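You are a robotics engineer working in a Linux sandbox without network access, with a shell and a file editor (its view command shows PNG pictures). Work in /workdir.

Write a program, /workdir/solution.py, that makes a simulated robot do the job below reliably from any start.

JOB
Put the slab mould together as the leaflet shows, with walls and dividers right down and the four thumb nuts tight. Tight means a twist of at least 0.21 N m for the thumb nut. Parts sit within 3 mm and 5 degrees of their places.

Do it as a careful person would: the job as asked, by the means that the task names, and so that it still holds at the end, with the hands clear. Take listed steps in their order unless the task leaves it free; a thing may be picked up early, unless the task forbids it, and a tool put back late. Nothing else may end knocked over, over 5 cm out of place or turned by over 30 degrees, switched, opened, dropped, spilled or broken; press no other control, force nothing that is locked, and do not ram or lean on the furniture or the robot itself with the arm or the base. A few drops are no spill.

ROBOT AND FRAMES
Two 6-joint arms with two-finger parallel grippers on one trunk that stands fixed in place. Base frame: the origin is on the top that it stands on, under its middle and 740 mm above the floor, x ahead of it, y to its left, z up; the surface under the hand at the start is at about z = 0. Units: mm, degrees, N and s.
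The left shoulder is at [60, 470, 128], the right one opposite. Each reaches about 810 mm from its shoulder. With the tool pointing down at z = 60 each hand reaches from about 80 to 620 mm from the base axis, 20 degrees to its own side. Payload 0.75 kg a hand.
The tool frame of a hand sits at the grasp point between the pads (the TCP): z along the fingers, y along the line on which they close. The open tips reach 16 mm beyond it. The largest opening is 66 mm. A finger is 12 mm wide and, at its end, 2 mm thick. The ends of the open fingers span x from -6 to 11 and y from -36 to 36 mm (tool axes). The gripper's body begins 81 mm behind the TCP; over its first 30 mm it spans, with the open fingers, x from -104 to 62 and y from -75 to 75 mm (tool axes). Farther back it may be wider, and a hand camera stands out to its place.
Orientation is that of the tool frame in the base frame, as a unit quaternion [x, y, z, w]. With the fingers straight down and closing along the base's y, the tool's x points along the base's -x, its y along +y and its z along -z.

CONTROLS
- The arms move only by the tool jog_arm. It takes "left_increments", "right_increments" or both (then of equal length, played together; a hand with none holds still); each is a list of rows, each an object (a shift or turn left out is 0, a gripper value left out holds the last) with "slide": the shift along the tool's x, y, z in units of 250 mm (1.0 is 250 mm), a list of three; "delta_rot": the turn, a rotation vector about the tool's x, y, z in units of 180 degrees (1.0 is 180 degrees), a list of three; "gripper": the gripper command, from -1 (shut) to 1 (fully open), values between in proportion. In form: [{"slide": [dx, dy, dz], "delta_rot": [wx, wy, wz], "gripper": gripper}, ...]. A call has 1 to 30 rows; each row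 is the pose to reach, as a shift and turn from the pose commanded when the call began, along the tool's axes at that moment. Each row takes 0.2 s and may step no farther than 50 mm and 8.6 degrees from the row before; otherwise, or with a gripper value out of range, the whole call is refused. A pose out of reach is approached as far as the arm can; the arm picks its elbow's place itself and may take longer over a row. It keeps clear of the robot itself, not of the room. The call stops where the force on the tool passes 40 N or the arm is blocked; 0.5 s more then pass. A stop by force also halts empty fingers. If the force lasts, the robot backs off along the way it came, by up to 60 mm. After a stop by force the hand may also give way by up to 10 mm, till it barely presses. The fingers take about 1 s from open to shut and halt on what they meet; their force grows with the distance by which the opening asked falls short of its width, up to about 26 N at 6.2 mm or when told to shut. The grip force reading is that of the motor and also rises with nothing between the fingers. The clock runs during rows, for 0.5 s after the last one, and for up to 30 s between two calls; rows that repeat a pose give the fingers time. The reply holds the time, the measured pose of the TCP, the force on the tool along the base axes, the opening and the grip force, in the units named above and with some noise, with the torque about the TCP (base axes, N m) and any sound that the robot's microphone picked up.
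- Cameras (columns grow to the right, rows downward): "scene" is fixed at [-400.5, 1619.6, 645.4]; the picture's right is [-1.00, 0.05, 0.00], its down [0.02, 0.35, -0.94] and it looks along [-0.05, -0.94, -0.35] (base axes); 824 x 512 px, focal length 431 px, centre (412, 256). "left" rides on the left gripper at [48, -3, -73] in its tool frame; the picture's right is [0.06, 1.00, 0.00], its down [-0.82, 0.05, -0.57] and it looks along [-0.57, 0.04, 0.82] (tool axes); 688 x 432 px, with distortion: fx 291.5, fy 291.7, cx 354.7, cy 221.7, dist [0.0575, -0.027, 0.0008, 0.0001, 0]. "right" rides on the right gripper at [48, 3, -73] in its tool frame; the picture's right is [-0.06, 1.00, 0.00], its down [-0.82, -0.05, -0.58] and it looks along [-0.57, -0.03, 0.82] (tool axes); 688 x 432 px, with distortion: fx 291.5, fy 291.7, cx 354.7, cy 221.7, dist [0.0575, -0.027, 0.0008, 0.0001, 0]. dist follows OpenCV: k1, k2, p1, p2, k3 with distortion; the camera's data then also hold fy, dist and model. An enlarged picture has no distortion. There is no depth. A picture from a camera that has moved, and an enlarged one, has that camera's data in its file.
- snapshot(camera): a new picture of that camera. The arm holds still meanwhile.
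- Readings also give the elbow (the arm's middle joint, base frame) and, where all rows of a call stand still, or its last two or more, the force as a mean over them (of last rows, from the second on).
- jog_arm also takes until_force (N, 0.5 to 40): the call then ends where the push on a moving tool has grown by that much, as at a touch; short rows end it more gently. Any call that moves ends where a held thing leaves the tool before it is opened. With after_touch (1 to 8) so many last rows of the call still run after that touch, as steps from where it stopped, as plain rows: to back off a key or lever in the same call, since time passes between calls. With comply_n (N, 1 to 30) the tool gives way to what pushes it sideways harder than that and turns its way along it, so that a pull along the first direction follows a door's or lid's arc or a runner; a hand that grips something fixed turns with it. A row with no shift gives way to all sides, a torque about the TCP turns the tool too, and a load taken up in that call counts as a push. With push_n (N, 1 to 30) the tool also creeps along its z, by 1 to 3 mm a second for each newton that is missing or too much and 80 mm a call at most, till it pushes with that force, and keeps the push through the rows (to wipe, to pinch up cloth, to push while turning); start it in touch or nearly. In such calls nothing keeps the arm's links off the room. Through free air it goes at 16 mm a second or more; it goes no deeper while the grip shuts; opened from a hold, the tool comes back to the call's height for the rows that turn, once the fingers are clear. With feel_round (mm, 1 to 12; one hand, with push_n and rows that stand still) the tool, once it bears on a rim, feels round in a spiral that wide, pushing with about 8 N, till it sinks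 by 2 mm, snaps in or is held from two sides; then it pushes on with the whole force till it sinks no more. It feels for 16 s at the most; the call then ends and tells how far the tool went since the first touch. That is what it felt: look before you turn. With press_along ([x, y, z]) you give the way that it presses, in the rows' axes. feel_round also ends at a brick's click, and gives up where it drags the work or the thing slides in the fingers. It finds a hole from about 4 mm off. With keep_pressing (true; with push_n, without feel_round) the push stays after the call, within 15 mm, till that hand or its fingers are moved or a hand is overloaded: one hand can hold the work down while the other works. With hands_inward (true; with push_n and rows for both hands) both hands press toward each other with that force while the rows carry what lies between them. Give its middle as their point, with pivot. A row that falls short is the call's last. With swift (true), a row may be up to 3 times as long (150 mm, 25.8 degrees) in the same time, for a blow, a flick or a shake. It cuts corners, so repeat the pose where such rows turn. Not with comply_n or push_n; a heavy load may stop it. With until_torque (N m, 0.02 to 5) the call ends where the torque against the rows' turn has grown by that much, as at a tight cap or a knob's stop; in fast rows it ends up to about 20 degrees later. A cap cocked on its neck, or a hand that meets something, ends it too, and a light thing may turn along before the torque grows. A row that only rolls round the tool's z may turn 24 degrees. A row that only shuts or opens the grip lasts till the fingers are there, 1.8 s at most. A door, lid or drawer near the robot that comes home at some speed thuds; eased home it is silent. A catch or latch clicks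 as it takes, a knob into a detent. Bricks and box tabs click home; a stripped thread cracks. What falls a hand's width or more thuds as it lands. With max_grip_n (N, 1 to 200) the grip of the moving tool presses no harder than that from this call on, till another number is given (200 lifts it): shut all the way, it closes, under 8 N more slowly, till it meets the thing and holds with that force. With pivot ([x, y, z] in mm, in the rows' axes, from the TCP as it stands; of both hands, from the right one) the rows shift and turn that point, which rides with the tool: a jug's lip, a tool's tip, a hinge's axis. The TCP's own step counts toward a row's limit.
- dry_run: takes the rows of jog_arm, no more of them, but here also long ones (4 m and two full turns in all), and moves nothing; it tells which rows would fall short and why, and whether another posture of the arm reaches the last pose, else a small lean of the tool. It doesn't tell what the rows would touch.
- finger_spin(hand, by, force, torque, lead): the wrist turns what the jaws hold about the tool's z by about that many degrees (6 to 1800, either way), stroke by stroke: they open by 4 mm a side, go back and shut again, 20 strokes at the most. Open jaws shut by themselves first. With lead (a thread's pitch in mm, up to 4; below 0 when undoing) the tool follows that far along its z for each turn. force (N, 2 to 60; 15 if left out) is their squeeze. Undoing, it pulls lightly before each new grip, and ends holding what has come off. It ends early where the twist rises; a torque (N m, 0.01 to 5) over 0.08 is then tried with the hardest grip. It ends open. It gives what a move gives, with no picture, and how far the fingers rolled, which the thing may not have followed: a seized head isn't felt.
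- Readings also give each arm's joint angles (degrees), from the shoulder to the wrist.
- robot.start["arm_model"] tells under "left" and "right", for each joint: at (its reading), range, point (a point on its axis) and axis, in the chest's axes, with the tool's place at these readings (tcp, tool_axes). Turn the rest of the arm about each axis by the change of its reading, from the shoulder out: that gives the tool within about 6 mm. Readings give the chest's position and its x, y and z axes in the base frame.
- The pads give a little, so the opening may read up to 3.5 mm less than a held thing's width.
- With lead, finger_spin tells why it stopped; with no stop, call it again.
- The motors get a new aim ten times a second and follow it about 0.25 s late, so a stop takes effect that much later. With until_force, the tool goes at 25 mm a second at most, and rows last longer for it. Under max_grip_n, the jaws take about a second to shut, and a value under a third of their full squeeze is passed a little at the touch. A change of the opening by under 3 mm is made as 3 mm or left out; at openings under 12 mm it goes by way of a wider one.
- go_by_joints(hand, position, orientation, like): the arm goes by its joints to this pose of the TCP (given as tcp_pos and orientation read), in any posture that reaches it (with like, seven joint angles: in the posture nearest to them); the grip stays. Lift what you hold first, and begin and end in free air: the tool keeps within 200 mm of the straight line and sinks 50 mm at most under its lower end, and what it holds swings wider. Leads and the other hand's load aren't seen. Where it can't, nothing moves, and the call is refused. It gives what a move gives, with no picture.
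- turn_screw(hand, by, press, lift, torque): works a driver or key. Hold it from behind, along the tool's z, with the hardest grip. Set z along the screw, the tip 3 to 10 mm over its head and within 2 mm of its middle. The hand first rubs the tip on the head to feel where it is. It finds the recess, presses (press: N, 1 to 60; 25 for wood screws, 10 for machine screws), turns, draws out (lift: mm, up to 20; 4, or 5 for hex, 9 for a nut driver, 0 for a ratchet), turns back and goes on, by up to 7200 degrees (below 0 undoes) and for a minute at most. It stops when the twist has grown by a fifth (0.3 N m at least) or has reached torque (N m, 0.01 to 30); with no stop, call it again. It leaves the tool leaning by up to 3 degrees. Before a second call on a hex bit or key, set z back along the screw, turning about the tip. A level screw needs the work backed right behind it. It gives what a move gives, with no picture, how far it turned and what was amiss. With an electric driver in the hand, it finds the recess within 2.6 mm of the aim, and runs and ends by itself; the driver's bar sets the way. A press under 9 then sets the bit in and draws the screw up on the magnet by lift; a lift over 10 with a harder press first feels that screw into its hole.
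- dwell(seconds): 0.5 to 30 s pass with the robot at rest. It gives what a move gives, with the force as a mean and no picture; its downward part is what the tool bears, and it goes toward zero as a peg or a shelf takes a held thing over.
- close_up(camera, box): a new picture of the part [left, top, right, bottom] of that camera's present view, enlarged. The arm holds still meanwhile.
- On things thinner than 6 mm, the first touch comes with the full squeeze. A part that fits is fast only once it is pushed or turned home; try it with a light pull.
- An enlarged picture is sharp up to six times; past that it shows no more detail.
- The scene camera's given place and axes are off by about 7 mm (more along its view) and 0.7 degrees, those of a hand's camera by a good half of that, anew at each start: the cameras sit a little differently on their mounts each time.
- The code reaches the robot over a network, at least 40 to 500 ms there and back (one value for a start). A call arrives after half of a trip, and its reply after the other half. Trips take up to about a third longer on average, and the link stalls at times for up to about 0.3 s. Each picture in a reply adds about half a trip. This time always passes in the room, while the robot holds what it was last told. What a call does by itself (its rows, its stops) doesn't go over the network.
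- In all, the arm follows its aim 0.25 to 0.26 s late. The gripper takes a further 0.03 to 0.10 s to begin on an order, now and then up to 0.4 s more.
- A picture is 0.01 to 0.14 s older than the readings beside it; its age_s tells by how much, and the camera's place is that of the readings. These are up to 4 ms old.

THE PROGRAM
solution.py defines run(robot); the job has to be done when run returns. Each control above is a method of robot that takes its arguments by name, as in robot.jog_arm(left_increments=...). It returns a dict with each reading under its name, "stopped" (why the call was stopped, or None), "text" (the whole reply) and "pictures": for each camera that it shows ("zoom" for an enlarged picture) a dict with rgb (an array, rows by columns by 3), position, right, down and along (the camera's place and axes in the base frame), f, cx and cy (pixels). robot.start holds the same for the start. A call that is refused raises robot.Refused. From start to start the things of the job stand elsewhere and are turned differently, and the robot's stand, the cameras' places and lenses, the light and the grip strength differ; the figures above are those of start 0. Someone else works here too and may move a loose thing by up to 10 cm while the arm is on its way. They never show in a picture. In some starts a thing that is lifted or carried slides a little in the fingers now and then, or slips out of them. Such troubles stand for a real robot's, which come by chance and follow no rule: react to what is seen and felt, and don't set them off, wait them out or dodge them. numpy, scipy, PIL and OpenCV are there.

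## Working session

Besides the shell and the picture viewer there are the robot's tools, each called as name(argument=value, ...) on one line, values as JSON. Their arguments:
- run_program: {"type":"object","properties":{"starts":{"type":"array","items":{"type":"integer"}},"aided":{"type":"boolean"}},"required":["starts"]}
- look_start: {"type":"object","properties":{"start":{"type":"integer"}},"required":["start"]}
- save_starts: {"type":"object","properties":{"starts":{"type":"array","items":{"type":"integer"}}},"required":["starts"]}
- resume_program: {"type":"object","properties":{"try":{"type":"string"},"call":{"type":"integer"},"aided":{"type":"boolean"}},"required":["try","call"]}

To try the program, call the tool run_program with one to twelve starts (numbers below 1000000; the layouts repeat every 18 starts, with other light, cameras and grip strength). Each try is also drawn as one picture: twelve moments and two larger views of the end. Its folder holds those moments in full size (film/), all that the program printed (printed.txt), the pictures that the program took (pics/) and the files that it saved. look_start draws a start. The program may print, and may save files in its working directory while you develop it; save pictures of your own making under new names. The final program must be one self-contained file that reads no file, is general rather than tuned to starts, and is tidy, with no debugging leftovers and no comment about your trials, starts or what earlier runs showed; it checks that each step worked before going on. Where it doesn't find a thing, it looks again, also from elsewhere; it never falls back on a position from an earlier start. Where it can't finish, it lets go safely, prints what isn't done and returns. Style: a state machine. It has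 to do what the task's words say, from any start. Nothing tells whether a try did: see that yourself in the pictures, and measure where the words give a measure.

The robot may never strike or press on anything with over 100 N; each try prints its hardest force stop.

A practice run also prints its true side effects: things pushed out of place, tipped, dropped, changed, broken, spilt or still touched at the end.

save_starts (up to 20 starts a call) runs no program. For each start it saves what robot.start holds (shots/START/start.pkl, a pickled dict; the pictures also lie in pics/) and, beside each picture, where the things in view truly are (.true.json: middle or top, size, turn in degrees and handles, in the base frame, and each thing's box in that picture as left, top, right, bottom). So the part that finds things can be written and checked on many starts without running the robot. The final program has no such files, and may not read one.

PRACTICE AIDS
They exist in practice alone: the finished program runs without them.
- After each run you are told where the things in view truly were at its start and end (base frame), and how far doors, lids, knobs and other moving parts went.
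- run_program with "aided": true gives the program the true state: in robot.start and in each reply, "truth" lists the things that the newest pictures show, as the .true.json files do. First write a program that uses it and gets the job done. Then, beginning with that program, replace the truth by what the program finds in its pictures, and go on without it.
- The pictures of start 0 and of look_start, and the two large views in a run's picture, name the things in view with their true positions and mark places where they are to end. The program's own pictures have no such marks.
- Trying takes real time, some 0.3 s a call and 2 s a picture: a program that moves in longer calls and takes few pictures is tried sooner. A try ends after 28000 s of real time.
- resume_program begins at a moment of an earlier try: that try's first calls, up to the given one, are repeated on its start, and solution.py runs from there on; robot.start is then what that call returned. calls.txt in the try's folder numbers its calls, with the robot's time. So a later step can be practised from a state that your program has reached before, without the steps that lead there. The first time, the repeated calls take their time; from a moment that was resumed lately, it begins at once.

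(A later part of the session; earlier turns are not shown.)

run_program(starts=[2,9,12,16], aided=true)

```text
start 2: the program ran to its end; ended at 58 s after 36 calls; force stops 0; side effects: none; picture: runs/005_start2/film.png
truly, at the start (base frame, mm): mould base middle [248.0, -26.0, 41.0], turned -173.0 degrees; side wall middle [278.0, 330.0, 37.0], turned 169.0 degrees; end wall middle [269.0, 280.0, 37.0], turned 169.0 degrees; long divider middle [261.0, 237.0, 43.0], turned 169.0 degrees; short divider middle [253.0, 198.0, 43.0], turned 169.0 degrees; side wall middle [283.0, -325.0, 37.0], turned 0.0 degrees; end wall middle [283.0, -274.0, 37.0], turned 0.0 degrees; long divider middle [283.0, -230.0, 43.0], turned 0.0 degrees; short divider middle [283.0, -190.0, 43.0], turned 0.0 degrees; thumb nut middle [249.0, -379.0, 21.0], turned 90.0 degrees; thumb nut middle [322.0, 377.0, 21.0], turned 79.0 degrees; thumb nut middle [330.0, -378.0, 21.0], turned 67.0 degrees; plate stand middle [283.0, -281.0, 13.0], turned -90.0 degrees; slab mould leaflet middle [542.0, -32.0, 133.0], turned -89.0 degrees; plate stand middle [270.0, 287.0, 13.0], turned -101.0 degrees
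truly, at the end (base frame, mm): mould base middle [248.0, -26.0, 41.0], turned -173.0 degrees; side wall middle [278.0, 330.0, 37.0], turned 169.0 degrees; end wall middle [269.0, 280.0, 37.0], turned 169.0 degrees; long divider middle [261.0, 237.0, 43.0], turned 169.0 degrees; short divider middle [253.0, 198.0, 43.0], turned 169.0 degrees; side wall middle [283.0, -325.0, 37.0], turned 0.0 degrees; end wall middle [283.0, -274.0, 37.0], turned 0.0 degrees; long divider middle [283.0, -230.0, 43.0], turned 0.0 degrees; short divider middle [283.0, -190.0, 43.0], turned 0.0 degrees; thumb nut middle [249.0, -379.0, 21.0], turned 90.0 degrees; thumb nut middle [322.0, 377.0, 21.0], turned 79.0 degrees; thumb nut middle [330.0, -378.0, 21.0], turned 67.0 degrees; slab mould leaflet middle [542.0, -32.0, 133.0], turned -89.0 degrees; plate stand middle [283.0, -281.0, 13.0], turned -90.0 degrees; plate stand middle [270.0, 287.0, 13.0], turned -101.0 degrees
78 -0.29] F [ 0.3 -0.1  3.6]
  dp [-0.1 -0.3  5.6] lag [-0.07  0.33  0.55  0.18 -0.74 -0.28] F [ 0.5 -0.1  4.4]
  dp [-0.1 -0.3  5.4] lag [-0.07  0.32  0.52  0.18 -0.7  -0.28] F [-0.3  0.1  3.2]
  dp [-0.1 -0.4  5.2] lag [-0.1   0.39  0.37  0.28 -0.55 -0.33] F [-0.4 -0.1  3.1]
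hold dp [-0.2 -0.  -0.2] lag [-0.14 -0.15  0.2   0.3  -0.26 -0.32] F [ -4.6 -12.   -4.9]
  dp [-0.1 -0.   0.4] lag [-0.07 -0.15  0.32  0.14 -0.35 -0.25] F [ -4.8 -11.2  -5.9]
  dp [-0.1  0.1  0.4] lag [-0.07 -0.17  0.36  0.14 -0.37 -0.25] F [ -5.3 -11.2  -6.1]
  dp [0.  0.1 0.5] lag [-0.06 -0.19  0.39  0.14 -0.39 -0.24] F [ -4.7 -10.7  -5.3]
  dp [0.  0.2 0.6] lag [-0.07 -0.21  0.45  0.14 -0.43 -0.25] F [-5.7 -9.2 -4.7]
  dp [0.  0.2 0.7] lag [-0.07 -0.21  0.47  0.14 -0.45 -0.25] F [-3.7 -8.9 -3.7]
  dp [0.1 0.3 0.7] lag [-0.06 -0.24  0.53  0.14 -0.47 -0.24] F [-3.9 -7.9 -3.9]
  dp [0.1 0.3 0.8] lag [-0.06 -0.25  0.55  0.14 -0.49 -0.24] F [-4.4 -7.6 -3.7]
dwell dp [0.3 0.2 5. ] lag [-0.06  0.3   0.48  0.21 -0.48 -0.28] F [0.9 2.5 4.7]
  dp [0.3 0.3 4.6] lag [-0.07  0.27  0.45  0.21 -0.42 -0.29] F [0.2 0.8 4.3]
  dp [0.4 0.  4.2] lag [-0.07  0.23  0.43  0.28 -0.46 -0.3 ] F [0.3 0.1 3.6]
  dp [ 0.4 -0.1  3.8] lag [-0.07  0.24  0.34  0.28 -0.37 -0.29] F [-0.1  0.6  3.1]
  dp [ 0.4 -0.2  3.5] lag [-0.02  0.2   0.35  0.18 -0.41 -0.24] F [-0.1 -0.3  2.2]
  dp [ 0.4 -0.2  3.2] lag [-0.02  0.19  0.3   0.18 -0.36 -0.24] F [ 0.6 -0.4  1.5]
  dp [ 0.4 -0.3  3. ] lag [-0.05  0.14  0.35  0.25 -0.44 -0.27] F [-0.3 -1.8  1.4]
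  dp [ 0.3 -0.2  2.8] lag [-0.06  0.12  0.34  0.25 -0.42 -0.28] F [-0.9 -1.7  2.3]
dwell dp [ 0.4  0.4 -2.7] lag [-0.09 -0.41  0.14  0.28 -0.1  -0.27] F [ -5.3 -11.1  -5.6]
  dp [ 0.5  0.5 -2.3] lag [-0.09 -0.45  0.28  0.28 -0.2  -0.26] F [-3.4 -7.9 -3.7]
  dp [ 0.5  0.6 -2.1] lag [-0.09 -0.47  0.36  0.28 -0.25 -0.27] F [-2.6 -4.9 -3. ]
  dp [ 0.5  0.7 -2. ] lag [-0.14 -0.44  0.32  0.37 -0.18 -0.31] F [-2.3 -4.1 -3.5]
  dp [ 0.5  0.7 -1.9] lag [-0.14 -0.44  0.34  0.37 -0.2  -0.31] F [-2.3 -5.6 -2.2]
  dp [ 0.5  0.8 -1.8] lag [-0.14 -0.46  0.4   0.37 -0.24 -0.31] F [-2.1 -3.3 -2. ]
  dp [ 0.5  0.8 -1.7] lag [-0.14 -0.46  0.42  0.37 -0.26 -0.31] F [-1.8 -3.5 -2.1]
  dp [ 0.5  0.8 -1.7] lag [-0.14 -0.46  0.42  0.37 -0.26 -0.31] F [-1.1 -2.2 -1.4]
long dp [0.6 0.3 4. ] lag [-0.06  0.03  0.72  0.25 -0.7  -0.28] F [1.  3.8 3.7]
  dp [0.5 0.3 2.8] lag [-0.07  0.01  0.52  0.25 -0.49 -0.29] F [0.4 1.3 2. ]
  dp [ 0.5 -0.3  1.8] lag [-0.03 -0.02  0.39  0.23 -0.48 -0.25] F [0.1 0.2 1.6]

start 9: the program ran to its end; ended at 38 s after 32 calls; force stops 0; side effects: none; picture: runs/005_start9/film.png
truly, at the start (base frame, mm): mould base middle [292.0, -19.0, 41.0], turned -1.0 degrees; side wall middle [320.0, 352.0, 37.0], turned 178.0 degrees; end wall middle [318.0, 301.0, 37.0], turned 178.0 degrees; long divider middle [316.0, 257.0, 43.0], turned 178.0 degrees; short divider middle [315.0, 218.0, 43.0], turned 178.0 degrees; side wall middle [325.0, -299.0, 37.0], turned -4.0 degrees; end wall middle [328.0, -249.0, 37.0], turned -4.0 degrees; long divider middle [331.0, -205.0, 43.0], turned -4.0 degrees; short divider middle [334.0, -165.0, 43.0], turned -4.0 degrees; thumb nut middle [279.0, 397.0, 21.0], turned -33.0 degrees; thumb nut middle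 [287.0, -351.0, 21.0], turned 86.0 degrees; thumb nut middle [439.0, 434.0, 9.0], turned 168.0 degrees; thumb nut middle [364.0, -348.0, 21.0], turned -2.0 degrees; plate stand middle [328.0, -256.0, 13.0], turned -94.0 degrees; plate stand middle [318.0, 308.0, 13.0], turned -92.0 degrees; slab mould leaflet middle [588.0, -7.0, 133.0], turned -90.0 degrees
truly, at the end (base frame, mm): mould base middle [292.0, -19.0, 41.0], turned -1.0 degrees; side wall middle [320.0, 352.0, 37.0], turned 178.0 degrees; end wall middle [318.0, 301.0, 37.0], turned 178.0 degrees; long divider middle [316.0, 257.0, 43.0], turned 178.0 degrees; short divider middle [315.0, 218.0, 43.0], turned 178.0 degrees; side wall middle [325.0, -299.0, 37.0], turned -4.0 degrees; long divider middle [331.0, -205.0, 43.0], turned -4.0 degrees; short divider middle [334.0, -165.0, 43.0], turned -4.0 degrees; thumb nut middle [279.0, 397.0, 21.0], turned -33.0 degrees; thumb nut middle [439.0, 434.0, 9.0], turned 168.0 degrees; plate stand middle [328.0, -256.0, 13.0], turned -94.0 degrees; plate stand middle [318.0, 308.0, 13.0], turned -92.0 degrees; slab mould leaflet middle [588.0, -7.0, 133.0], turned -90.0 degrees
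   0.84  0.18 -0.7  -0.11] F [0.5 1.6 3.7]
step 3 dp [0.9 0.3 4.6] lag [ 0.    0.01  0.87  0.18 -0.74 -0.08] F [1.3 1.3 5.2]
step 4 dp [1.  0.6 5.1] lag [ 0.03  0.02  0.95  0.11 -0.74 -0.06] F [1.1 1.  4.4]
step 5 dp [1.  0.7 5.7] lag [ 0.02  0.01  1.08  0.11 -0.86 -0.06] F [1.2 1.4 4.9]
step 6 dp [0.9 1.  5.7] lag [-0.01 -0.04  1.15  0.11 -0.89 -0.09] F [0.1 1.3 4. ]
step 7 dp [0.9 0.7 4.6] lag [-0.02 -0.06  0.98  0.18 -0.78 -0.11] F [-0.6 -1.4  3.8]
step 8 dp [1.  0.6 5. ] lag [ 0.03  0.03  0.91  0.11 -0.71 -0.06] F [1.1 1.1 4.3]
step 9 dp [1.  0.7 5.6] lag [ 0.02  0.02  1.04  0.11 -0.83 -0.06] F [0.6 1.4 3.9]
step 10 dp [ 0.6 -0.   3.8] lag [-0.   -0.02  0.75  0.16 -0.76 -0.09] F [1.6 2.1 4.3]
step 11 dp [0.6 0.4 1.8] lag [-0.03 -0.    0.35  0.18 -0.21 -0.13] F [2.8 5.4 4.2]
step 12 dp [0.8 0.7 1.6] lag [-0.   -0.01  0.33  0.11 -0.08 -0.09] F [2.6 4.5 3.8]
step 13 dp [0.8 0.6 2.5] lag [ 0.    0.02  0.44  0.11 -0.23 -0.08] F [2.4 4.9 4.1]
step 14 dp [0.9 0.9 2.7] lag [-0.04  0.01  0.49  0.21 -0.21 -0.13] F [2.5 4.3 3.6]
step 15 dp [0.9 1.1 2.8] lag [-0.02  0.05  0.46  0.14 -0.12 -0.11] F [2.3 3.9 4.4]
lat [0.52 1.23] dp [ 0.38 -0.03  4.4 ] lag [-0.01  0.36  0.26  0.14 -0.23 -0.1 ] F [-1.7 -3.3  3.1]
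lat [ 0.5  -1.95] dp [-0.2   1.75  1.5 ] lag [-0.19 -0.18  0.57  0.18 -0.26 -0.29] F [3.2 5.4 3.2]
lat [1.36 0.67] dp [-0.86 -0.37  2.7 ] lag [-0.17  0.26  0.1   0.25 -0.31 -0.28] F [ -5.4 -11.4  -0.9]
lat [-0.81  0.87] dp [1.61 0.23 4.1 ] lag [ 0.1   0.2   0.46  0.14 -0.27 -0.11] F [2.3 2.9 3.7]
lat [0.55 0.44] dp [0.35 0.56 5.1 ] lag [-0.05  0.3   0.5   0.14 -0.41 -0.26] F [1.4 2.7 4. ]
lat [0.04 0.82] dp [0.96 0.28 4.9 ] lag [ 0.02  0.41  0.27  0.16 -0.13 -0.19] F [1.2 2.  4.2]
lat [-1.1  -0.24] dp [1.8  1.04 5.2 ] lag [ 0.07  0.21  0.67  0.16 -0.32 -0.15] F [0.6 1.8 4.7]
lat [-0.72  0.9 ] dp [ 1.12 -0.4   5.  ] lag [ 0.07  0.54  0.08  0.16 -0.07 -0.14] F [1.5 1.1 3.8]
lat [ 0.06 -0.44] dp [0.24 0.94 5.8 ] lag [-0.1   0.53  0.26  0.19 -0.08 -0.32] F [0.3 1.3 3.9]
lat [-1.17 -0.39] dp [1.27 0.19 4.4 ] lag [ 0.06  0.41  0.18  0.16 -0.04 -0.16] F [1.5 3.4 4.3]
lat [ 0.01 -0.41] dp [0.09 0.61 5.3 ] lag [-0.09  0.49  0.23  0.16 -0.17 -0.31] F [-0.2  0.   3.7]
lat [1.94 1.51] dp [-1.74 -1.51  2.1 ] lag [-0.16  0.4  -0.25  0.14 -0.33 -0.26] F [ -6.1 -11.8   0.3]
lat [-4.07 -2.83] dp [ 2.17  0.53 -3.7 ] lag [ 0.1  -0.84  0.65  0.26 -0.34 -0.15] F [ 5.3 11.6  1.2]
lat [-0.26 -0.63] dp [-1.44 -1.17 -0.4 ] lag [-0.17  0.13 -0.29  0.21 -0.11 -0.41] F [-4.8 -9.9 -2.7]

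start 12: the program ran to its end; ended at 50 s after 25 calls; force stops 0; side effects: none; picture: runs/005_start12/film.png
truly, at the start (base frame, mm): mould base middle [255.0, -28.0, 41.0], turned -174.0 degrees; side wall middle [333.0, 339.0, 37.0], turned -179.0 degrees; end wall middle [334.0, 288.0, 37.0], turned -179.0 degrees; long divider middle [335.0, 244.0, 43.0], turned -179.0 degrees; short divider middle [336.0, 204.0, 43.0], turned -179.0 degrees; side wall middle [330.0, -312.0, 37.0], turned 0.0 degrees; end wall middle [330.0, -261.0, 37.0], turned 0.0 degrees; long divider middle [330.0, -217.0, 43.0], turned 0.0 degrees; short divider middle [330.0, -177.0, 43.0], turned 0.0 degrees; thumb nut middle [318.0, 377.0, 21.0], turned -93.0 degrees; thumb nut middle [296.0, -366.0, 21.0], turned 90.0 degrees; thumb nut middle [367.0, 394.0, 21.0], turned 91.0 degrees; thumb nut middle [333.0, -441.0, 9.0], turned 106.0 degrees; plate stand middle [334.0, 295.0, 13.0], turned -89.0 degrees; plate stand middle [330.0, -268.0, 13.0], turned -90.0 degrees; slab mould leaflet middle [596.0, 54.0, 133.0], turned -89.0 degrees
truly, at the end (base frame, mm): mould base middle [255.0, -28.0, 41.0], turned -174.0 degrees; side wall middle [333.0, 339.0, 37.0], turned -179.0 degrees; end wall middle [334.0, 288.0, 37.0], turned -179.0 degrees; long divider middle [335.0, 244.0, 43.0], turned -179.0 degrees; short divider middle [336.0, 204.0, 43.0], turned -179.0 degrees; side wall middle [330.0, -312.0, 37.0], turned 0.0 degrees; long divider middle [330.0, -217.0, 43.0], turned 0.0 degrees; short divider middle [330.0, -177.0, 43.0], turned 0.0 degrees; thumb nut middle [318.0, 377.0, 21.0], turned -93.0 degrees; thumb nut middle [367.0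, 394.0, 21.0], turned 91.0 degrees; plate stand middle [334.0, 295.0, 13.0], turned -89.0 degrees; plate stand middle [330.0, -268.0, 13.0], turned -90.0 degrees; slab mould leaflet middle [596.0, 54.0, 133.0], turned -89.0 degrees
plain dp [1.02 0.28 6.04] lag [ 0.02  0.52  0.3   0.18 -0.1  -0.08] F [1.9 2.6 4.6]
  shaken dp [-0.68  0.38 -3.26] lag [-0.13 -0.48  0.17  0.09 -0.19 -0.1 ] F [1.2 2.4 1.3]
plain dp [ 0.35  1.52 -8.5 ] lag [-0.07 -1.26  0.43  0.07 -0.09  0.07] F [ 8.2 19.   1.3]
  shaken dp [-0.95 -1.78 -3.3 ] lag [-0.06 -0.22 -0.27  0.1  -0.27  0.1 ] F [-3.1 -8.1 -2.8]
plain dp [-1.15 -1.52 -1.97] lag [-0.1  -0.1  -0.22  0.15 -0.28 -0.09] F [-3.  -7.6 -2. ]
  shaken dp [-1.15 -0.02 -3.67] lag [-0.08 -0.47  0.06 -0.1  -0.23 -0.03] F [ 0.6 -0.2 -1.5]
plain dp [ 0.29  1.67 -6.7 ] lag [-0.06 -0.96  0.28  0.01  0.11 -0.14] F [ 7.8 15.4  2.5]
  shaken dp [ 0.29  0.87 -2.6 ] lag [-0.07 -0.4   0.15  0.14  0.07 -0.17] F [ 5.9 10.7  3.2]
plain dp [ 0.55  0.54 -7.97] lag [-0.05 -1.06  0.17  0.2   0.04 -0.16] F [ 7.8 17.1  1.2]
  shaken dp [-0.25 -0.66 -2.77] lag [ 0.01 -0.37  0.06 -0.01 -0.26  0.16] F [0.2 1.4 0.6]
plain dp [-1.28 -0.8   0.49] lag [-0.13  0.35 -0.48  0.09  0.2  -0.1 ] F [ -8.3 -14.1  -3.9]
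  shaken dp [-0.48  0.   -2.91] lag [-0.06 -0.35  0.01  0.03 -0.08  0.08] F [0.5 1.2 0.1]
plain dp [ 0.33  1.46 -8.02] lag [-0.06 -1.17  0.33  0.03  0.02  0.11] F [ 8.1 17.1  1.9]
  shaken dp [-0.57 -0.94 -3.12] lag [-0.05 -0.24 -0.22  0.09 -0.05  0.09] F [-1.1 -3.4 -2.4]
plain dp [ 0.63 -2.31 -0.7 ] lag [ 0.14  0.47 -0.91  0.09  0.51  0.17] F [ -6.8 -15.5  -3.7]
  shaken dp [-0.17 -0.21 -4.1 ] lag [-0.   -0.46 -0.01 -0.01 -0.1   0.03] F [-2.6 -5.7 -3.5]
plain dp [ 1.87  1.14 -6.48] lag [ 0.17 -1.29  0.68 -0.02 -0.37  0.21] F [ 7.5 14.9  0.4]
  shaken dp [ 0.07 -0.86 -2.78] lag [-0.01 -0.38  0.03  0.13 -0.25 -0.23] F [-2.3 -4.3 -3.8]
plain dp [-1.87 -1.    0.34] lag [-0.21  0.36 -0.52  0.16  0.13 -0.2 ] F [ -7.  -13.8  -3.5]
  shaken dp [-0.27  0.1  -3.36] lag [-0.03 -0.52  0.19 -0.01 -0.25  0.12] F [-0.2 -0.6  0. ]
plain dp [0.43 1.18 1.66] lag [-0.   -0.03  0.36 -0.07 -0.09  0.04] F [3.5 5.8 4.6]
  shaken dp [ 0.03 -0.42 -3.94] lag [ 0.04 -0.42 -0.08 -0.03  0.01  0.08] F [ 0.1 -0.5 -1.6]
plain dp [-0.84 -2.1   0.85] lag [ 0.03  0.69 -1.    0.01  0.47  0.18] F [ -8.2 -15.2  -3.8]
  shaken dp [ 0.86  0.1  -6.35] lag [ 0.04 -0.77  0.08  0.1   0.02  0.07] F [5.4 7.8 0.4]

start 16: the program ran to its end; ended at 74 s after 55 calls; force stops 0; side effects: none; picture: runs/005_start16/film.png
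truly, at the start (base frame, mm): mould base middle [224.0, 17.0, 41.0], turned -177.0 degrees; side wall middle [269.0, 350.0, 37.0], turned -174.0 degrees; end wall middle [274.0, 299.0, 37.0], turned -174.0 degrees; long divider middle [278.0, 255.0, 43.0], turned -174.0 degrees; short divider middle [282.0, 215.0, 43.0], turned -174.0 degrees; side wall middle [278.0, -313.0, 37.0], turned -4.0 degrees; end wall middle [281.0, -262.0, 37.0], turned -4.0 degrees; long divider middle [284.0, -218.0, 43.0], turned -4.0 degrees; short divider middle [286.0, -178.0, 43.0], turned -4.0 degrees; thumb nut middle [240.0, 411.0, 21.0], turned 145.0 degrees; thumb nut middle [296.0, 422.0, 21.0], turned -143.0 degrees; thumb nut middle [332.0, -353.0, 21.0], turned 171.0 degrees; slab mould leaflet middle [524.0, -66.0, 133.0], turned -91.0 degrees; plate stand middle [274.0, 306.0, 13.0], turned -84.0 degrees; plate stand middle [281.0, -269.0, 13.0], turned -94.0 degrees
truly, at the end (base frame, mm): mould base middle [225.0, 22.0, 41.0], turned -176.0 degrees; side wall middle [269.0, 350.0, 37.0], turned -174.0 degrees; end wall middle [274.0, 299.0, 37.0], turned -174.0 degrees; long divider middle [278.0, 255.0, 43.0], turned -174.0 degrees; short divider middle [282.0, 215.0, 43.0], turned -174.0 degrees; side wall middle [278.0, -313.0, 37.0], turned -4.0 degrees; end wall middle [281.0, -262.0, 37.0], turned -4.0 degrees; long divider middle [284.0, -218.0, 43.0], turned -4.0 degrees; short divider middle [286.0, -178.0, 43.0], turned -4.0 degrees; thumb nut middle [240.0, 411.0, 21.0], turned 145.0 degrees; thumb nut middle [296.0, 422.0, 21.0], turned -143.0 degrees; plate stand middle [281.0, -269.0, 13.0], turned -94.0 degrees; plate stand middle [274.0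, 306.0, 13.0], turned -84.0 degrees; slab mould leaflet middle [524.0, -66.0, 133.0], turned -91.0 degrees
-0.7 -0.4  2.4]
43.7 press dp [1.1 1.4 5.7] lag [-0.05  0.41  0.48  0.31 -0.46 -0.14] F [-0.5 -0.1  3.6]
42.2 press dp [0.9 1.6 5.7] lag [-0.08  0.39  0.51  0.31 -0.47 -0.17] F [ 0.  -0.1  3.2]
40.1 press dp [0.7 1.3 5.1] lag [-0.12  0.35  0.46  0.37 -0.48 -0.23] F [ 0.  -1.1  3.5]
38.9 press dp [0.9 1.4 5.4] lag [-0.07  0.41  0.42  0.31 -0.4  -0.16] F [0.8 0.4 4.3]
38.0 press dp [0.8 1.3 6. ] lag [-0.08  0.48  0.42  0.31 -0.47 -0.17] F [1.  0.2 6.6]
38.0 press dp [0.8 1.3 7.5] lag [-0.12  0.64  0.46  0.42 -0.61 -0.26] F [2.2 5.  9.6]
38.0 press dp [0.8 1.3 9. ] lag [-0.12  0.76  0.56  0.42 -0.83 -0.26] F [ 0. -1. 13.]
38.0 press dp [ 0.8  1.3 10.5] lag [-0.1   0.95  0.55  0.35 -0.91 -0.1 ] F [ 0.2 -0.9 14.4]
38.0 press dp [ 0.8  1.2 12. ] lag [-0.11  1.19  0.44  0.4  -0.89 -0.13] F [ 1.1  1.2 17.5]
38.0 press dp [ 0.8  1.2 13.5] lag [-0.09  1.38  0.43  0.34 -0.97 -0.08] F [-1.4 -1.6 17.6]
38.0 press dp [ 0.8  1.2 15. ] lag [-0.09  1.5   0.52  0.34 -1.19 -0.08] F [-3.  -8.7 18.7]
38.0 press dp [ 0.7  1.2 16.5] lag [-0.1   1.64  0.61  0.34 -1.41 -0.09] F [-3.5 -7.7 21.8]
38.0 press dp [ 0.7  1.3 18. ] lag [-0.1   1.75  0.73  0.34 -1.64 -0.09] F [-3.9 -7.3 23.7]
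-91.0 push dp [ 1.9 -2.   2. ] lag [ 0.27  0.48 -0.33  0.2   0.05  0.17] F [-3.7 -9.8 -0.4]
-88.5 push dp [ 1.  -1.5  2. ] lag [ 0.13  0.46 -0.31  0.2   0.04 -0.09] F [ -3.4 -10.1  -0.4]
-87.0 push dp [ 1.9 -2.   2.9] lag [ 0.27  0.57 -0.28  0.2  -0.09  0.05] F [-4.  -9.8  1.4]
-84.6 push dp [ 2.  -1.6  2.3] lag [ 0.26  0.45 -0.22  0.2  -0.03  0.04] F [ -4.6 -10.2   0.5]
-82.7 push dp [ 1.4 -1.7  2.4] lag [ 0.19  0.51 -0.3   0.2  -0.01  0.08] F [ -4.4 -10.2   0.4]
-80.6 push dp [ 1.2 -1.6  1.7] lag [ 0.16  0.44 -0.34  0.2   0.1   0.05] F [-3.7 -9.3  1.3]
-78.3 push dp [ 1.3 -1.3  1.9] lag [ 0.15  0.41 -0.25  0.2   0.04  0.05] F [ -3.5 -10.5   0.6]
-76.6 push dp [ 2.  -1.6  2.4] lag [ 0.25  0.45 -0.22  0.2  -0.04  0.15] F [ -4.  -10.5  -0.2]
-76.4 push dp [ 2.1 -3.4  2.4] lag [ 0.29  0.54 -0.36  0.35 -0.3   0.11] F [ -4.2 -13.9   3.7]
-76.3 push dp [ 2.1 -5.3  2.4] lag [ 0.4   0.68 -0.6   0.33 -0.46  0.23] F [ -5.  -14.4   2.5]
-76.3 push dp [ 2.1 -7.3  2.4] lag [ 0.44  0.8  -0.8   0.48 -0.69  0.31] F [ -6.7 -20.3   6.6]
-74.9 push dp [ 2.9 -7.9  2.4] lag [ 0.57  0.69 -0.63  0.46 -1.01  0.68] F [ -7.2 -20.4   7.9]
-73.8 push dp [ 2.9 -8.8  2.7] lag [ 0.59  0.8  -0.75  0.51 -1.11  0.68] F [ -6.  -21.4   8.2]
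-71.8 push dp [ 4.  -8.8  3. ] lag [ 0.72  0.76 -0.62  0.51 -1.19  0.7 ] F [ -6.9 -22.8   8.1]
```

```bash
cd /workdir; for s in 2 9 12 16; do echo == $s; cat runs/005_start$s/printed.txt | tr -s ' ' | sed 's/\[ /[/g; s/ \]/]/g'; done
```

```text
== 2
hold dp [-0.1 0.1 6.9] lag [-0.1 0.4 0.67 0.21 -0.78 -0.32] F [0.4 1. 4.8]
 dp [-0.1 0.1 6.5] lag [-0.1 0.39 0.61 0.21 -0.71 -0.32] F [0. 2.2 4.4]
 dp [-0.1 0.1 6.] lag [-0.1 0.38 0.54 0.21 -0.62 -0.32] F [0.8 1.1 4.]
 dp [-0.1 -0. 5.8] lag [-0.09 0.27 0.67 0.18 -0.81 -0.3] F [-0.6 0.1 4.2]
 dp [0. -0. 5.6] lag [-0.08 0.26 0.66 0.18 -0.78 -0.29] F [0.3 -0.1 3.6]
 dp [-0.1 -0.3 5.6] lag [-0.07 0.33 0.55 0.18 -0.74 -0.28] F [0.5 -0.1 4.4]
 dp [-0.1 -0.3 5.4] lag [-0.07 0.32 0.52 0.18 -0.7 -0.28] F [-0.3 0.1 3.2]
 dp [-0.1 -0.4 5.2] lag [-0.1 0.39 0.37 0.28 -0.55 -0.33] F [-0.4 -0.1 3.1]
hold dp [-0.2 -0. -0.2] lag [-0.14 -0.15 0.2 0.3 -0.26 -0.32] F [-4.6 -12. -4.9]
 dp [-0.1 -0. 0.4] lag [-0.07 -0.15 0.32 0.14 -0.35 -0.25] F [-4.8 -11.2 -5.9]
 dp [-0.1 0.1 0.4] lag [-0.07 -0.17 0.36 0.14 -0.37 -0.25] F [-5.3 -11.2 -6.1]
 dp [0. 0.1 0.5] lag [-0.06 -0.19 0.39 0.14 -0.39 -0.24] F [-4.7 -10.7 -5.3]
 dp [0. 0.2 0.6] lag [-0.07 -0.21 0.45 0.14 -0.43 -0.25] F [-5.7 -9.2 -4.7]
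 dp [0. 0.2 0.7] lag [-0.07 -0.21 0.47 0.14 -0.45 -0.25] F [-3.7 -8.9 -3.7]
 dp [0.1 0.3 0.7] lag [-0.06 -0.24 0.53 0.14 -0.47 -0.24] F [-3.9 -7.9 -3.9]
 dp [0.1 0.3 0.8] lag [-0.06 -0.25 0.55 0.14 -0.49 -0.24] F [-4.4 -7.6 -3.7]
dwell dp [0.3 0.2 5.] lag [-0.06 0.3 0.48 0.21 -0.48 -0.28] F [0.9 2.5 4.7]
 dp [0.3 0.3 4.6] lag [-0.07 0.27 0.45 0.21 -0.42 -0.29] F [0.2 0.8 4.3]
 dp [0.4 0. 4.2] lag [-0.07 0.23 0.43 0.28 -0.46 -0.3] F [0.3 0.1 3.6]
 dp [0.4 -0.1 3.8] lag [-0.07 0.24 0.34 0.28 -0.37 -0.29] F [-0.1 0.6 3.1]
 dp [0.4 -0.2 3.5] lag [-0.02 0.2 0.35 0.18 -0.41 -0.24] F [-0.1 -0.3 2.2]
 dp [0.4 -0.2 3.2] lag [-0.02 0.19 0.3 0.18 -0.36 -0.24] F [0.6 -0.4 1.5]
 dp [0.4 -0.3 3.] lag [-0.05 0.14 0.35 0.25 -0.44 -0.27] F [-0.3 -1.8 1.4]
 dp [0.3 -0.2 2.8] lag [-0.06 0.12 0.34 0.25 -0.42 -0.28] F [-0.9 -1.7 2.3]
dwell dp [0.4 0.4 -2.7] lag [-0.09 -0.41 0.14 0.28 -0.1 -0.27] F [-5.3 -11.1 -5.6]
 dp [0.5 0.5 -2.3] lag [-0.09 -0.45 0.28 0.28 -0.2 -0.26] F [-3.4 -7.9 -3.7]
 dp [0.5 0.6 -2.1] lag [-0.09 -0.47 0.36 0.28 -0.25 -0.27] F [-2.6 -4.9 -3.]
 dp [0.5 0.7 -2.] lag [-0.14 -0.44 0.32 0.37 -0.18 -0.31] F [-2.3 -4.1 -3.5]
 dp [0.5 0.7 -1.9] lag [-0.14 -0.44 0.34 0.37 -0.2 -0.31] F [-2.3 -5.6 -2.2]
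 dp [0.5 0.8 -1.8] lag [-0.14 -0.46 0.4 0.37 -0.24 -0.31] F [-2.1 -3.3 -2.]
 dp [0.5 0.8 -1.7] lag [-0.14 -0.46 0.42 0.37 -0.26 -0.31] F [-1.8 -3.5 -2.1]
 dp [0.5 0.8 -1.7] lag [-0.14 -0.46 0.42 0.37 -0.26 -0.31] F [-1.1 -2.2 -1.4]
long dp [0.6 0.3 4.] lag [-0.06 0.03 0.72 0.25 -0.7 -0.28] F [1. 3.8 3.7]
 dp [0.5 0.3 2.8] lag [-0.07 0.01 0.52 0.25 -0.49 -0.29] F [0.4 1.3 2.]
 dp [0.5 -0.3 1.8] lag [-0.03 -0.02 0.39 0.23 -0.48 -0.25] F [0.1 0.2 1.6]
== 9
top dp [1.1 1. 5.3] lag [0.02 -0.09 1.16 0.11 -0.84 -0.07] F [0.8 0. 3.7]
step 0 dp [0.8 0.3 3.7] lag [0.03 -0.05 0.8 0.09 -0.67 -0.05] F [1.3 2.9 4.3]
step 1 dp [0.8 0.4 4.3] lag [-0.01 -0.01 0.84 0.18 -0.69 -0.1] F [2.2 1.9 3.9]
step 2 dp [0.7 0.4 4.4] lag [-0.02 0. 0.84 0.18 -0.7 -0.11] F [0.5 1.6 3.7]
step 3 dp [0.9 0.3 4.6] lag [0. 0.01 0.87 0.18 -0.74 -0.08] F [1.3 1.3 5.2]
step 4 dp [1. 0.6 5.1] lag [0.03 0.02 0.95 0.11 -0.74 -0.06] F [1.1 1. 4.4]
step 5 dp [1. 0.7 5.7] lag [0.02 0.01 1.08 0.11 -0.86 -0.06] F [1.2 1.4 4.9]
step 6 dp [0.9 1. 5.7] lag [-0.01 -0.04 1.15 0.11 -0.89 -0.09] F [0.1 1.3 4.]
step 7 dp [0.9 0.7 4.6] lag [-0.02 -0.06 0.98 0.18 -0.78 -0.11] F [-0.6 -1.4 3.8]
step 8 dp [1. 0.6 5.] lag [0.03 0.03 0.91 0.11 -0.71 -0.06] F [1.1 1.1 4.3]
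step 9 dp [1. 0.7 5.6] lag [0.02 0.02 1.04 0.11 -0.83 -0.06] F [0.6 1.4 3.9]
step 10 dp [0.6 -0. 3.8] lag [-0. -0.02 0.75 0.16 -0.76 -0.09] F [1.6 2.1 4.3]
step 11 dp [0.6 0.4 1.8] lag [-0.03 -0. 0.35 0.18 -0.21 -0.13] F [2.8 5.4 4.2]
step 12 dp [0.8 0.7 1.6] lag [-0. -0.01 0.33 0.11 -0.08 -0.09] F [2.6 4.5 3.8]
step 13 dp [0.8 0.6 2.5] lag [0. 0.02 0.44 0.11 -0.23 -0.08] F [2.4 4.9 4.1]
step 14 dp [0.9 0.9 2.7] lag [-0.04 0.01 0.49 0.21 -0.21 -0.13] F [2.5 4.3 3.6]
step 15 dp [0.9 1.1 2.8] lag [-0.02 0.05 0.46 0.14 -0.12 -0.11] F [2.3 3.9 4.4]
lat [0.52 1.23] dp [0.38 -0.03 4.4] lag [-0.01 0.36 0.26 0.14 -0.23 -0.1] F [-1.7 -3.3 3.1]
lat [0.5 -1.95] dp [-0.2 1.75 1.5] lag [-0.19 -0.18 0.57 0.18 -0.26 -0.29] F [3.2 5.4 3.2]
lat [1.36 0.67] dp [-0.86 -0.37 2.7] lag [-0.17 0.26 0.1 0.25 -0.31 -0.28] F [-5.4 -11.4 -0.9]
lat [-0.81 0.87] dp [1.61 0.23 4.1] lag [0.1 0.2 0.46 0.14 -0.27 -0.11] F [2.3 2.9 3.7]
lat [0.55 0.44] dp [0.35 0.56 5.1] lag [-0.05 0.3 0.5 0.14 -0.41 -0.26] F [1.4 2.7 4.]
lat [0.04 0.82] dp [0.96 0.28 4.9] lag [0.02 0.41 0.27 0.16 -0.13 -0.19] F [1.2 2. 4.2]
lat [-1.1 -0.24] dp [1.8 1.04 5.2] lag [0.07 0.21 0.67 0.16 -0.32 -0.15] F [0.6 1.8 4.7]
lat [-0.72 0.9] dp [1.12 -0.4 5.] lag [0.07 0.54 0.08 0.16 -0.07 -0.14] F [1.5 1.1 3.8]
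lat [0.06 -0.44] dp [0.24 0.94 5.8] lag [-0.1 0.53 0.26 0.19 -0.08 -0.32] F [0.3 1.3 3.9]
lat [-1.17 -0.39] dp [1.27 0.19 4.4] lag [0.06 0.41 0.18 0.16 -0.04 -0.16] F [1.5 3.4 4.3]
lat [0.01 -0.41] dp [0.09 0.61 5.3] lag [-0.09 0.49 0.23 0.16 -0.17 -0.31] F [-0.2 0. 3.7]
lat [1.94 1.51] dp [-1.74 -1.51 2.1] lag [-0.16 0.4 -0.25 0.14 -0.33 -0.26] F [-6.1 -11.8 0.3]
lat [-4.07 -2.83] dp [2.17 0.53 -3.7] lag [0.1 -0.84 0.65 0.26 -0.34 -0.15] F [5.3 11.6 1.2]
lat [-0.26 -0.63] dp [-1.44 -1.17 -0.4] lag [-0.17 0.13 -0.29 0.21 -0.11 -0.41] F [-4.8 -9.9 -2.7]
== 12
plain dp [1.02 0.28 6.04] lag [0.02 0.52 0.3 0.18 -0.1 -0.08] F [1.9 2.6 4.6]
 shaken dp [-0.68 0.38 -3.26] lag [-0.13 -0.48 0.17 0.09 -0.19 -0.1] F [1.2 2.4 1.3]
plain dp [0.35 1.52 -8.5] lag [-0.07 -1.26 0.43 0.07 -0.09 0.07] F [8.2 19. 1.3]
 shaken dp [-0.95 -1.78 -3.3] lag [-0.06 -0.22 -0.27 0.1 -0.27 0.1] F [-3.1 -8.1 -2.8]
plain dp [-1.15 -1.52 -1.97] lag [-0.1 -0.1 -0.22 0.15 -0.28 -0.09] F [-3. -7.6 -2.]
 shaken dp [-1.15 -0.02 -3.67] lag [-0.08 -0.47 0.06 -0.1 -0.23 -0.03] F [0.6 -0.2 -1.5]
plain dp [0.29 1.67 -6.7] lag [-0.06 -0.96 0.28 0.01 0.11 -0.14] F [7.8 15.4 2.5]
 shaken dp [0.29 0.87 -2.6] lag [-0.07 -0.4 0.15 0.14 0.07 -0.17] F [5.9 10.7 3.2]
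plain dp [0.55 0.54 -7.97] lag [-0.05 -1.06 0.17 0.2 0.04 -0.16] F [7.8 17.1 1.2]
 shaken dp [-0.25 -0.66 -2.77] lag [0.01 -0.37 0.06 -0.01 -0.26 0.16] F [0.2 1.4 0.6]
plain dp [-1.28 -0.8 0.49] lag [-0.13 0.35 -0.48 0.09 0.2 -0.1] F [-8.3 -14.1 -3.9]
 shaken dp [-0.48 0. -2.91] lag [-0.06 -0.35 0.01 0.03 -0.08 0.08] F [0.5 1.2 0.1]
plain dp [0.33 1.46 -8.02] lag [-0.06 -1.17 0.33 0.03 0.02 0.11] F [8.1 17.1 1.9]
 shaken dp [-0.57 -0.94 -3.12] lag [-0.05 -0.24 -0.22 0.09 -0.05 0.09] F [-1.1 -3.4 -2.4]
plain dp [0.63 -2.31 -0.7] lag [0.14 0.47 -0.91 0.09 0.51 0.17] F [-6.8 -15.5 -3.7]
 shaken dp [-0.17 -0.21 -4.1] lag [-0. -0.46 -0.01 -0.01 -0.1 0.03] F [-2.6 -5.7 -3.5]
plain dp [1.87 1.14 -6.48] lag [0.17 -1.29 0.68 -0.02 -0.37 0.21] F [7.5 14.9 0.4]
 shaken dp [0.07 -0.86 -2.78] lag [-0.01 -0.38 0.03 0.13 -0.25 -0.23] F [-2.3 -4.3 -3.8]
plain dp [-1.87 -1. 0.34] lag [-0.21 0.36 -0.52 0.16 0.13 -0.2] F [-7. -13.8 -3.5]
 shaken dp [-0.27 0.1 -3.36] lag [-0.03 -0.52 0.19 -0.01 -0.25 0.12] F [-0.2 -0.6 0.]
plain dp [0.43 1.18 1.66] lag [-0. -0.03 0.36 -0.07 -0.09 0.04] F [3.5 5.8 4.6]
 shaken dp [0.03 -0.42 -3.94] lag [0.04 -0.42 -0.08 -0.03 0.01 0.08] F [0.1 -0.5 -1.6]
plain dp [-0.84 -2.1 0.85] lag [0.03 0.69 -1. 0.01 0.47 0.18] F [-8.2 -15.2 -3.8]
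 shaken dp [0.86 0.1 -6.35] lag [0.04 -0.77 0.08 0.1 0.02 0.07] F [5.4 7.8 0.4]
== 16
49.8 press dp [0.6 0.7 5.8] lag [-0.08 0.55 0.25 0.3 -0.38 -0.16] F [0.1 1.2 3.8]
47.7 press dp [0.6 1.1 5.2] lag [-0.1 0.44 0.32 0.31 -0.33 -0.18] F [0. 0.9 3.7]
46.3 press dp [0.7 1.1 5.3] lag [-0.08 0.44 0.33 0.31 -0.35 -0.17] F [-0.7 -0.4 4.6]
44.9 press dp [0.7 1.1 5.4] lag [-0.08 0.46 0.33 0.31 -0.36 -0.17] F [-0.7 -0.4 2.4]
43.7 press dp [1.1 1.4 5.7] lag [-0.05 0.41 0.48 0.31 -0.46 -0.14] F [-0.5 -0.1 3.6]
42.2 press dp [0.9 1.6 5.7] lag [-0.08 0.39 0.51 0.31 -0.47 -0.17] F [0. -0.1 3.2]
40.1 press dp [0.7 1.3 5.1] lag [-0.12 0.35 0.46 0.37 -0.48 -0.23] F [0. -1.1 3.5]
38.9 press dp [0.9 1.4 5.4] lag [-0.07 0.41 0.42 0.31 -0.4 -0.16] F [0.8 0.4 4.3]
38.0 press dp [0.8 1.3 6.] lag [-0.08 0.48 0.42 0.31 -0.47 -0.17] F [1. 0.2 6.6]
38.0 press dp [0.8 1.3 7.5] lag [-0.12 0.64 0.46 0.42 -0.61 -0.26] F [2.2 5. 9.6]
38.0 press dp [0.8 1.3 9.] lag [-0.12 0.76 0.56 0.42 -0.83 -0.26] F [0. -1. 13.]
38.0 press dp [0.8 1.3 10.5] lag [-0.1 0.95 0.55 0.35 -0.91 -0.1] F [0.2 -0.9 14.4]
38.0 press dp [0.8 1.2 12.] lag [-0.11 1.19 0.44 0.4 -0.89 -0.13] F [1.1 1.2 17.5]
38.0 press dp [0.8 1.2 13.5] lag [-0.09 1.38 0.43 0.34 -0.97 -0.08] F [-1.4 -1.6 17.6]
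38.0 press dp [0.8 1.2 15.] lag [-0.09 1.5 0.52 0.34 -1.19 -0.08] F [-3. -8.7 18.7]
38.0 press dp [0.7 1.2 16.5] lag [-0.1 1.64 0.61 0.34 -1.41 -0.09] F [-3.5 -7.7 21.8]
38.0 press dp [0.7 1.3 18.] lag [-0.1 1.75 0.73 0.34 -1.64 -0.09] F [-3.9 -7.3 23.7]
-91.0 push dp [1.9 -2. 2.] lag [0.27 0.48 -0.33 0.2 0.05 0.17] F [-3.7 -9.8 -0.4]
-88.5 push dp [1. -1.5 2.] lag [0.13 0.46 -0.31 0.2 0.04 -0.09] F [-3.4 -10.1 -0.4]
-87.0 push dp [1.9 -2. 2.9] lag [0.27 0.57 -0.28 0.2 -0.09 0.05] F [-4. -9.8 1.4]
-84.6 push dp [2. -1.6 2.3] lag [0.26 0.45 -0.22 0.2 -0.03 0.04] F [-4.6 -10.2 0.5]
-82.7 push dp [1.4 -1.7 2.4] lag [0.19 0.51 -0.3 0.2 -0.01 0.08] F [-4.4 -10.2 0.4]
-80.6 push dp [1.2 -1.6 1.7] lag [0.16 0.44 -0.34 0.2 0.1 0.05] F [-3.7 -9.3 1.3]
-78.3 push dp [1.3 -1.3 1.9] lag [0.15 0.41 -0.25 0.2 0.04 0.05] F [-3.5 -10.5 0.6]
-76.6 push dp [2. -1.6 2.4] lag [0.25 0.45 -0.22 0.2 -0.04 0.15] F [-4. -10.5 -0.2]
-76.4 push dp [2.1 -3.4 2.4] lag [0.29 0.54 -0.36 0.35 -0.3 0.11] F [-4.2 -13.9 3.7]
-76.3 push dp [2.1 -5.3 2.4] lag [0.4 0.68 -0.6 0.33 -0.46 0.23] F [-5. -14.4 2.5]
-76.3 push dp [2.1 -7.3 2.4] lag [0.44 0.8 -0.8 0.48 -0.69 0.31] F [-6.7 -20.3 6.6]
-74.9 push dp [2.9 -7.9 2.4] lag [0.57 0.69 -0.63 0.46 -1.01 0.68] F [-7.2 -20.4 7.9]
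-73.8 push dp [2.9 -8.8 2.7] lag [0.59 0.8 -0.75 0.51 -1.11 0.68] F [-6. -21.4 8.2]
-71.8 push dp [4. -8.8 3.] lag [0.72 0.76 -0.62 0.51 -1.19 0.7] F [-6.9 -22.8 8.1]
```

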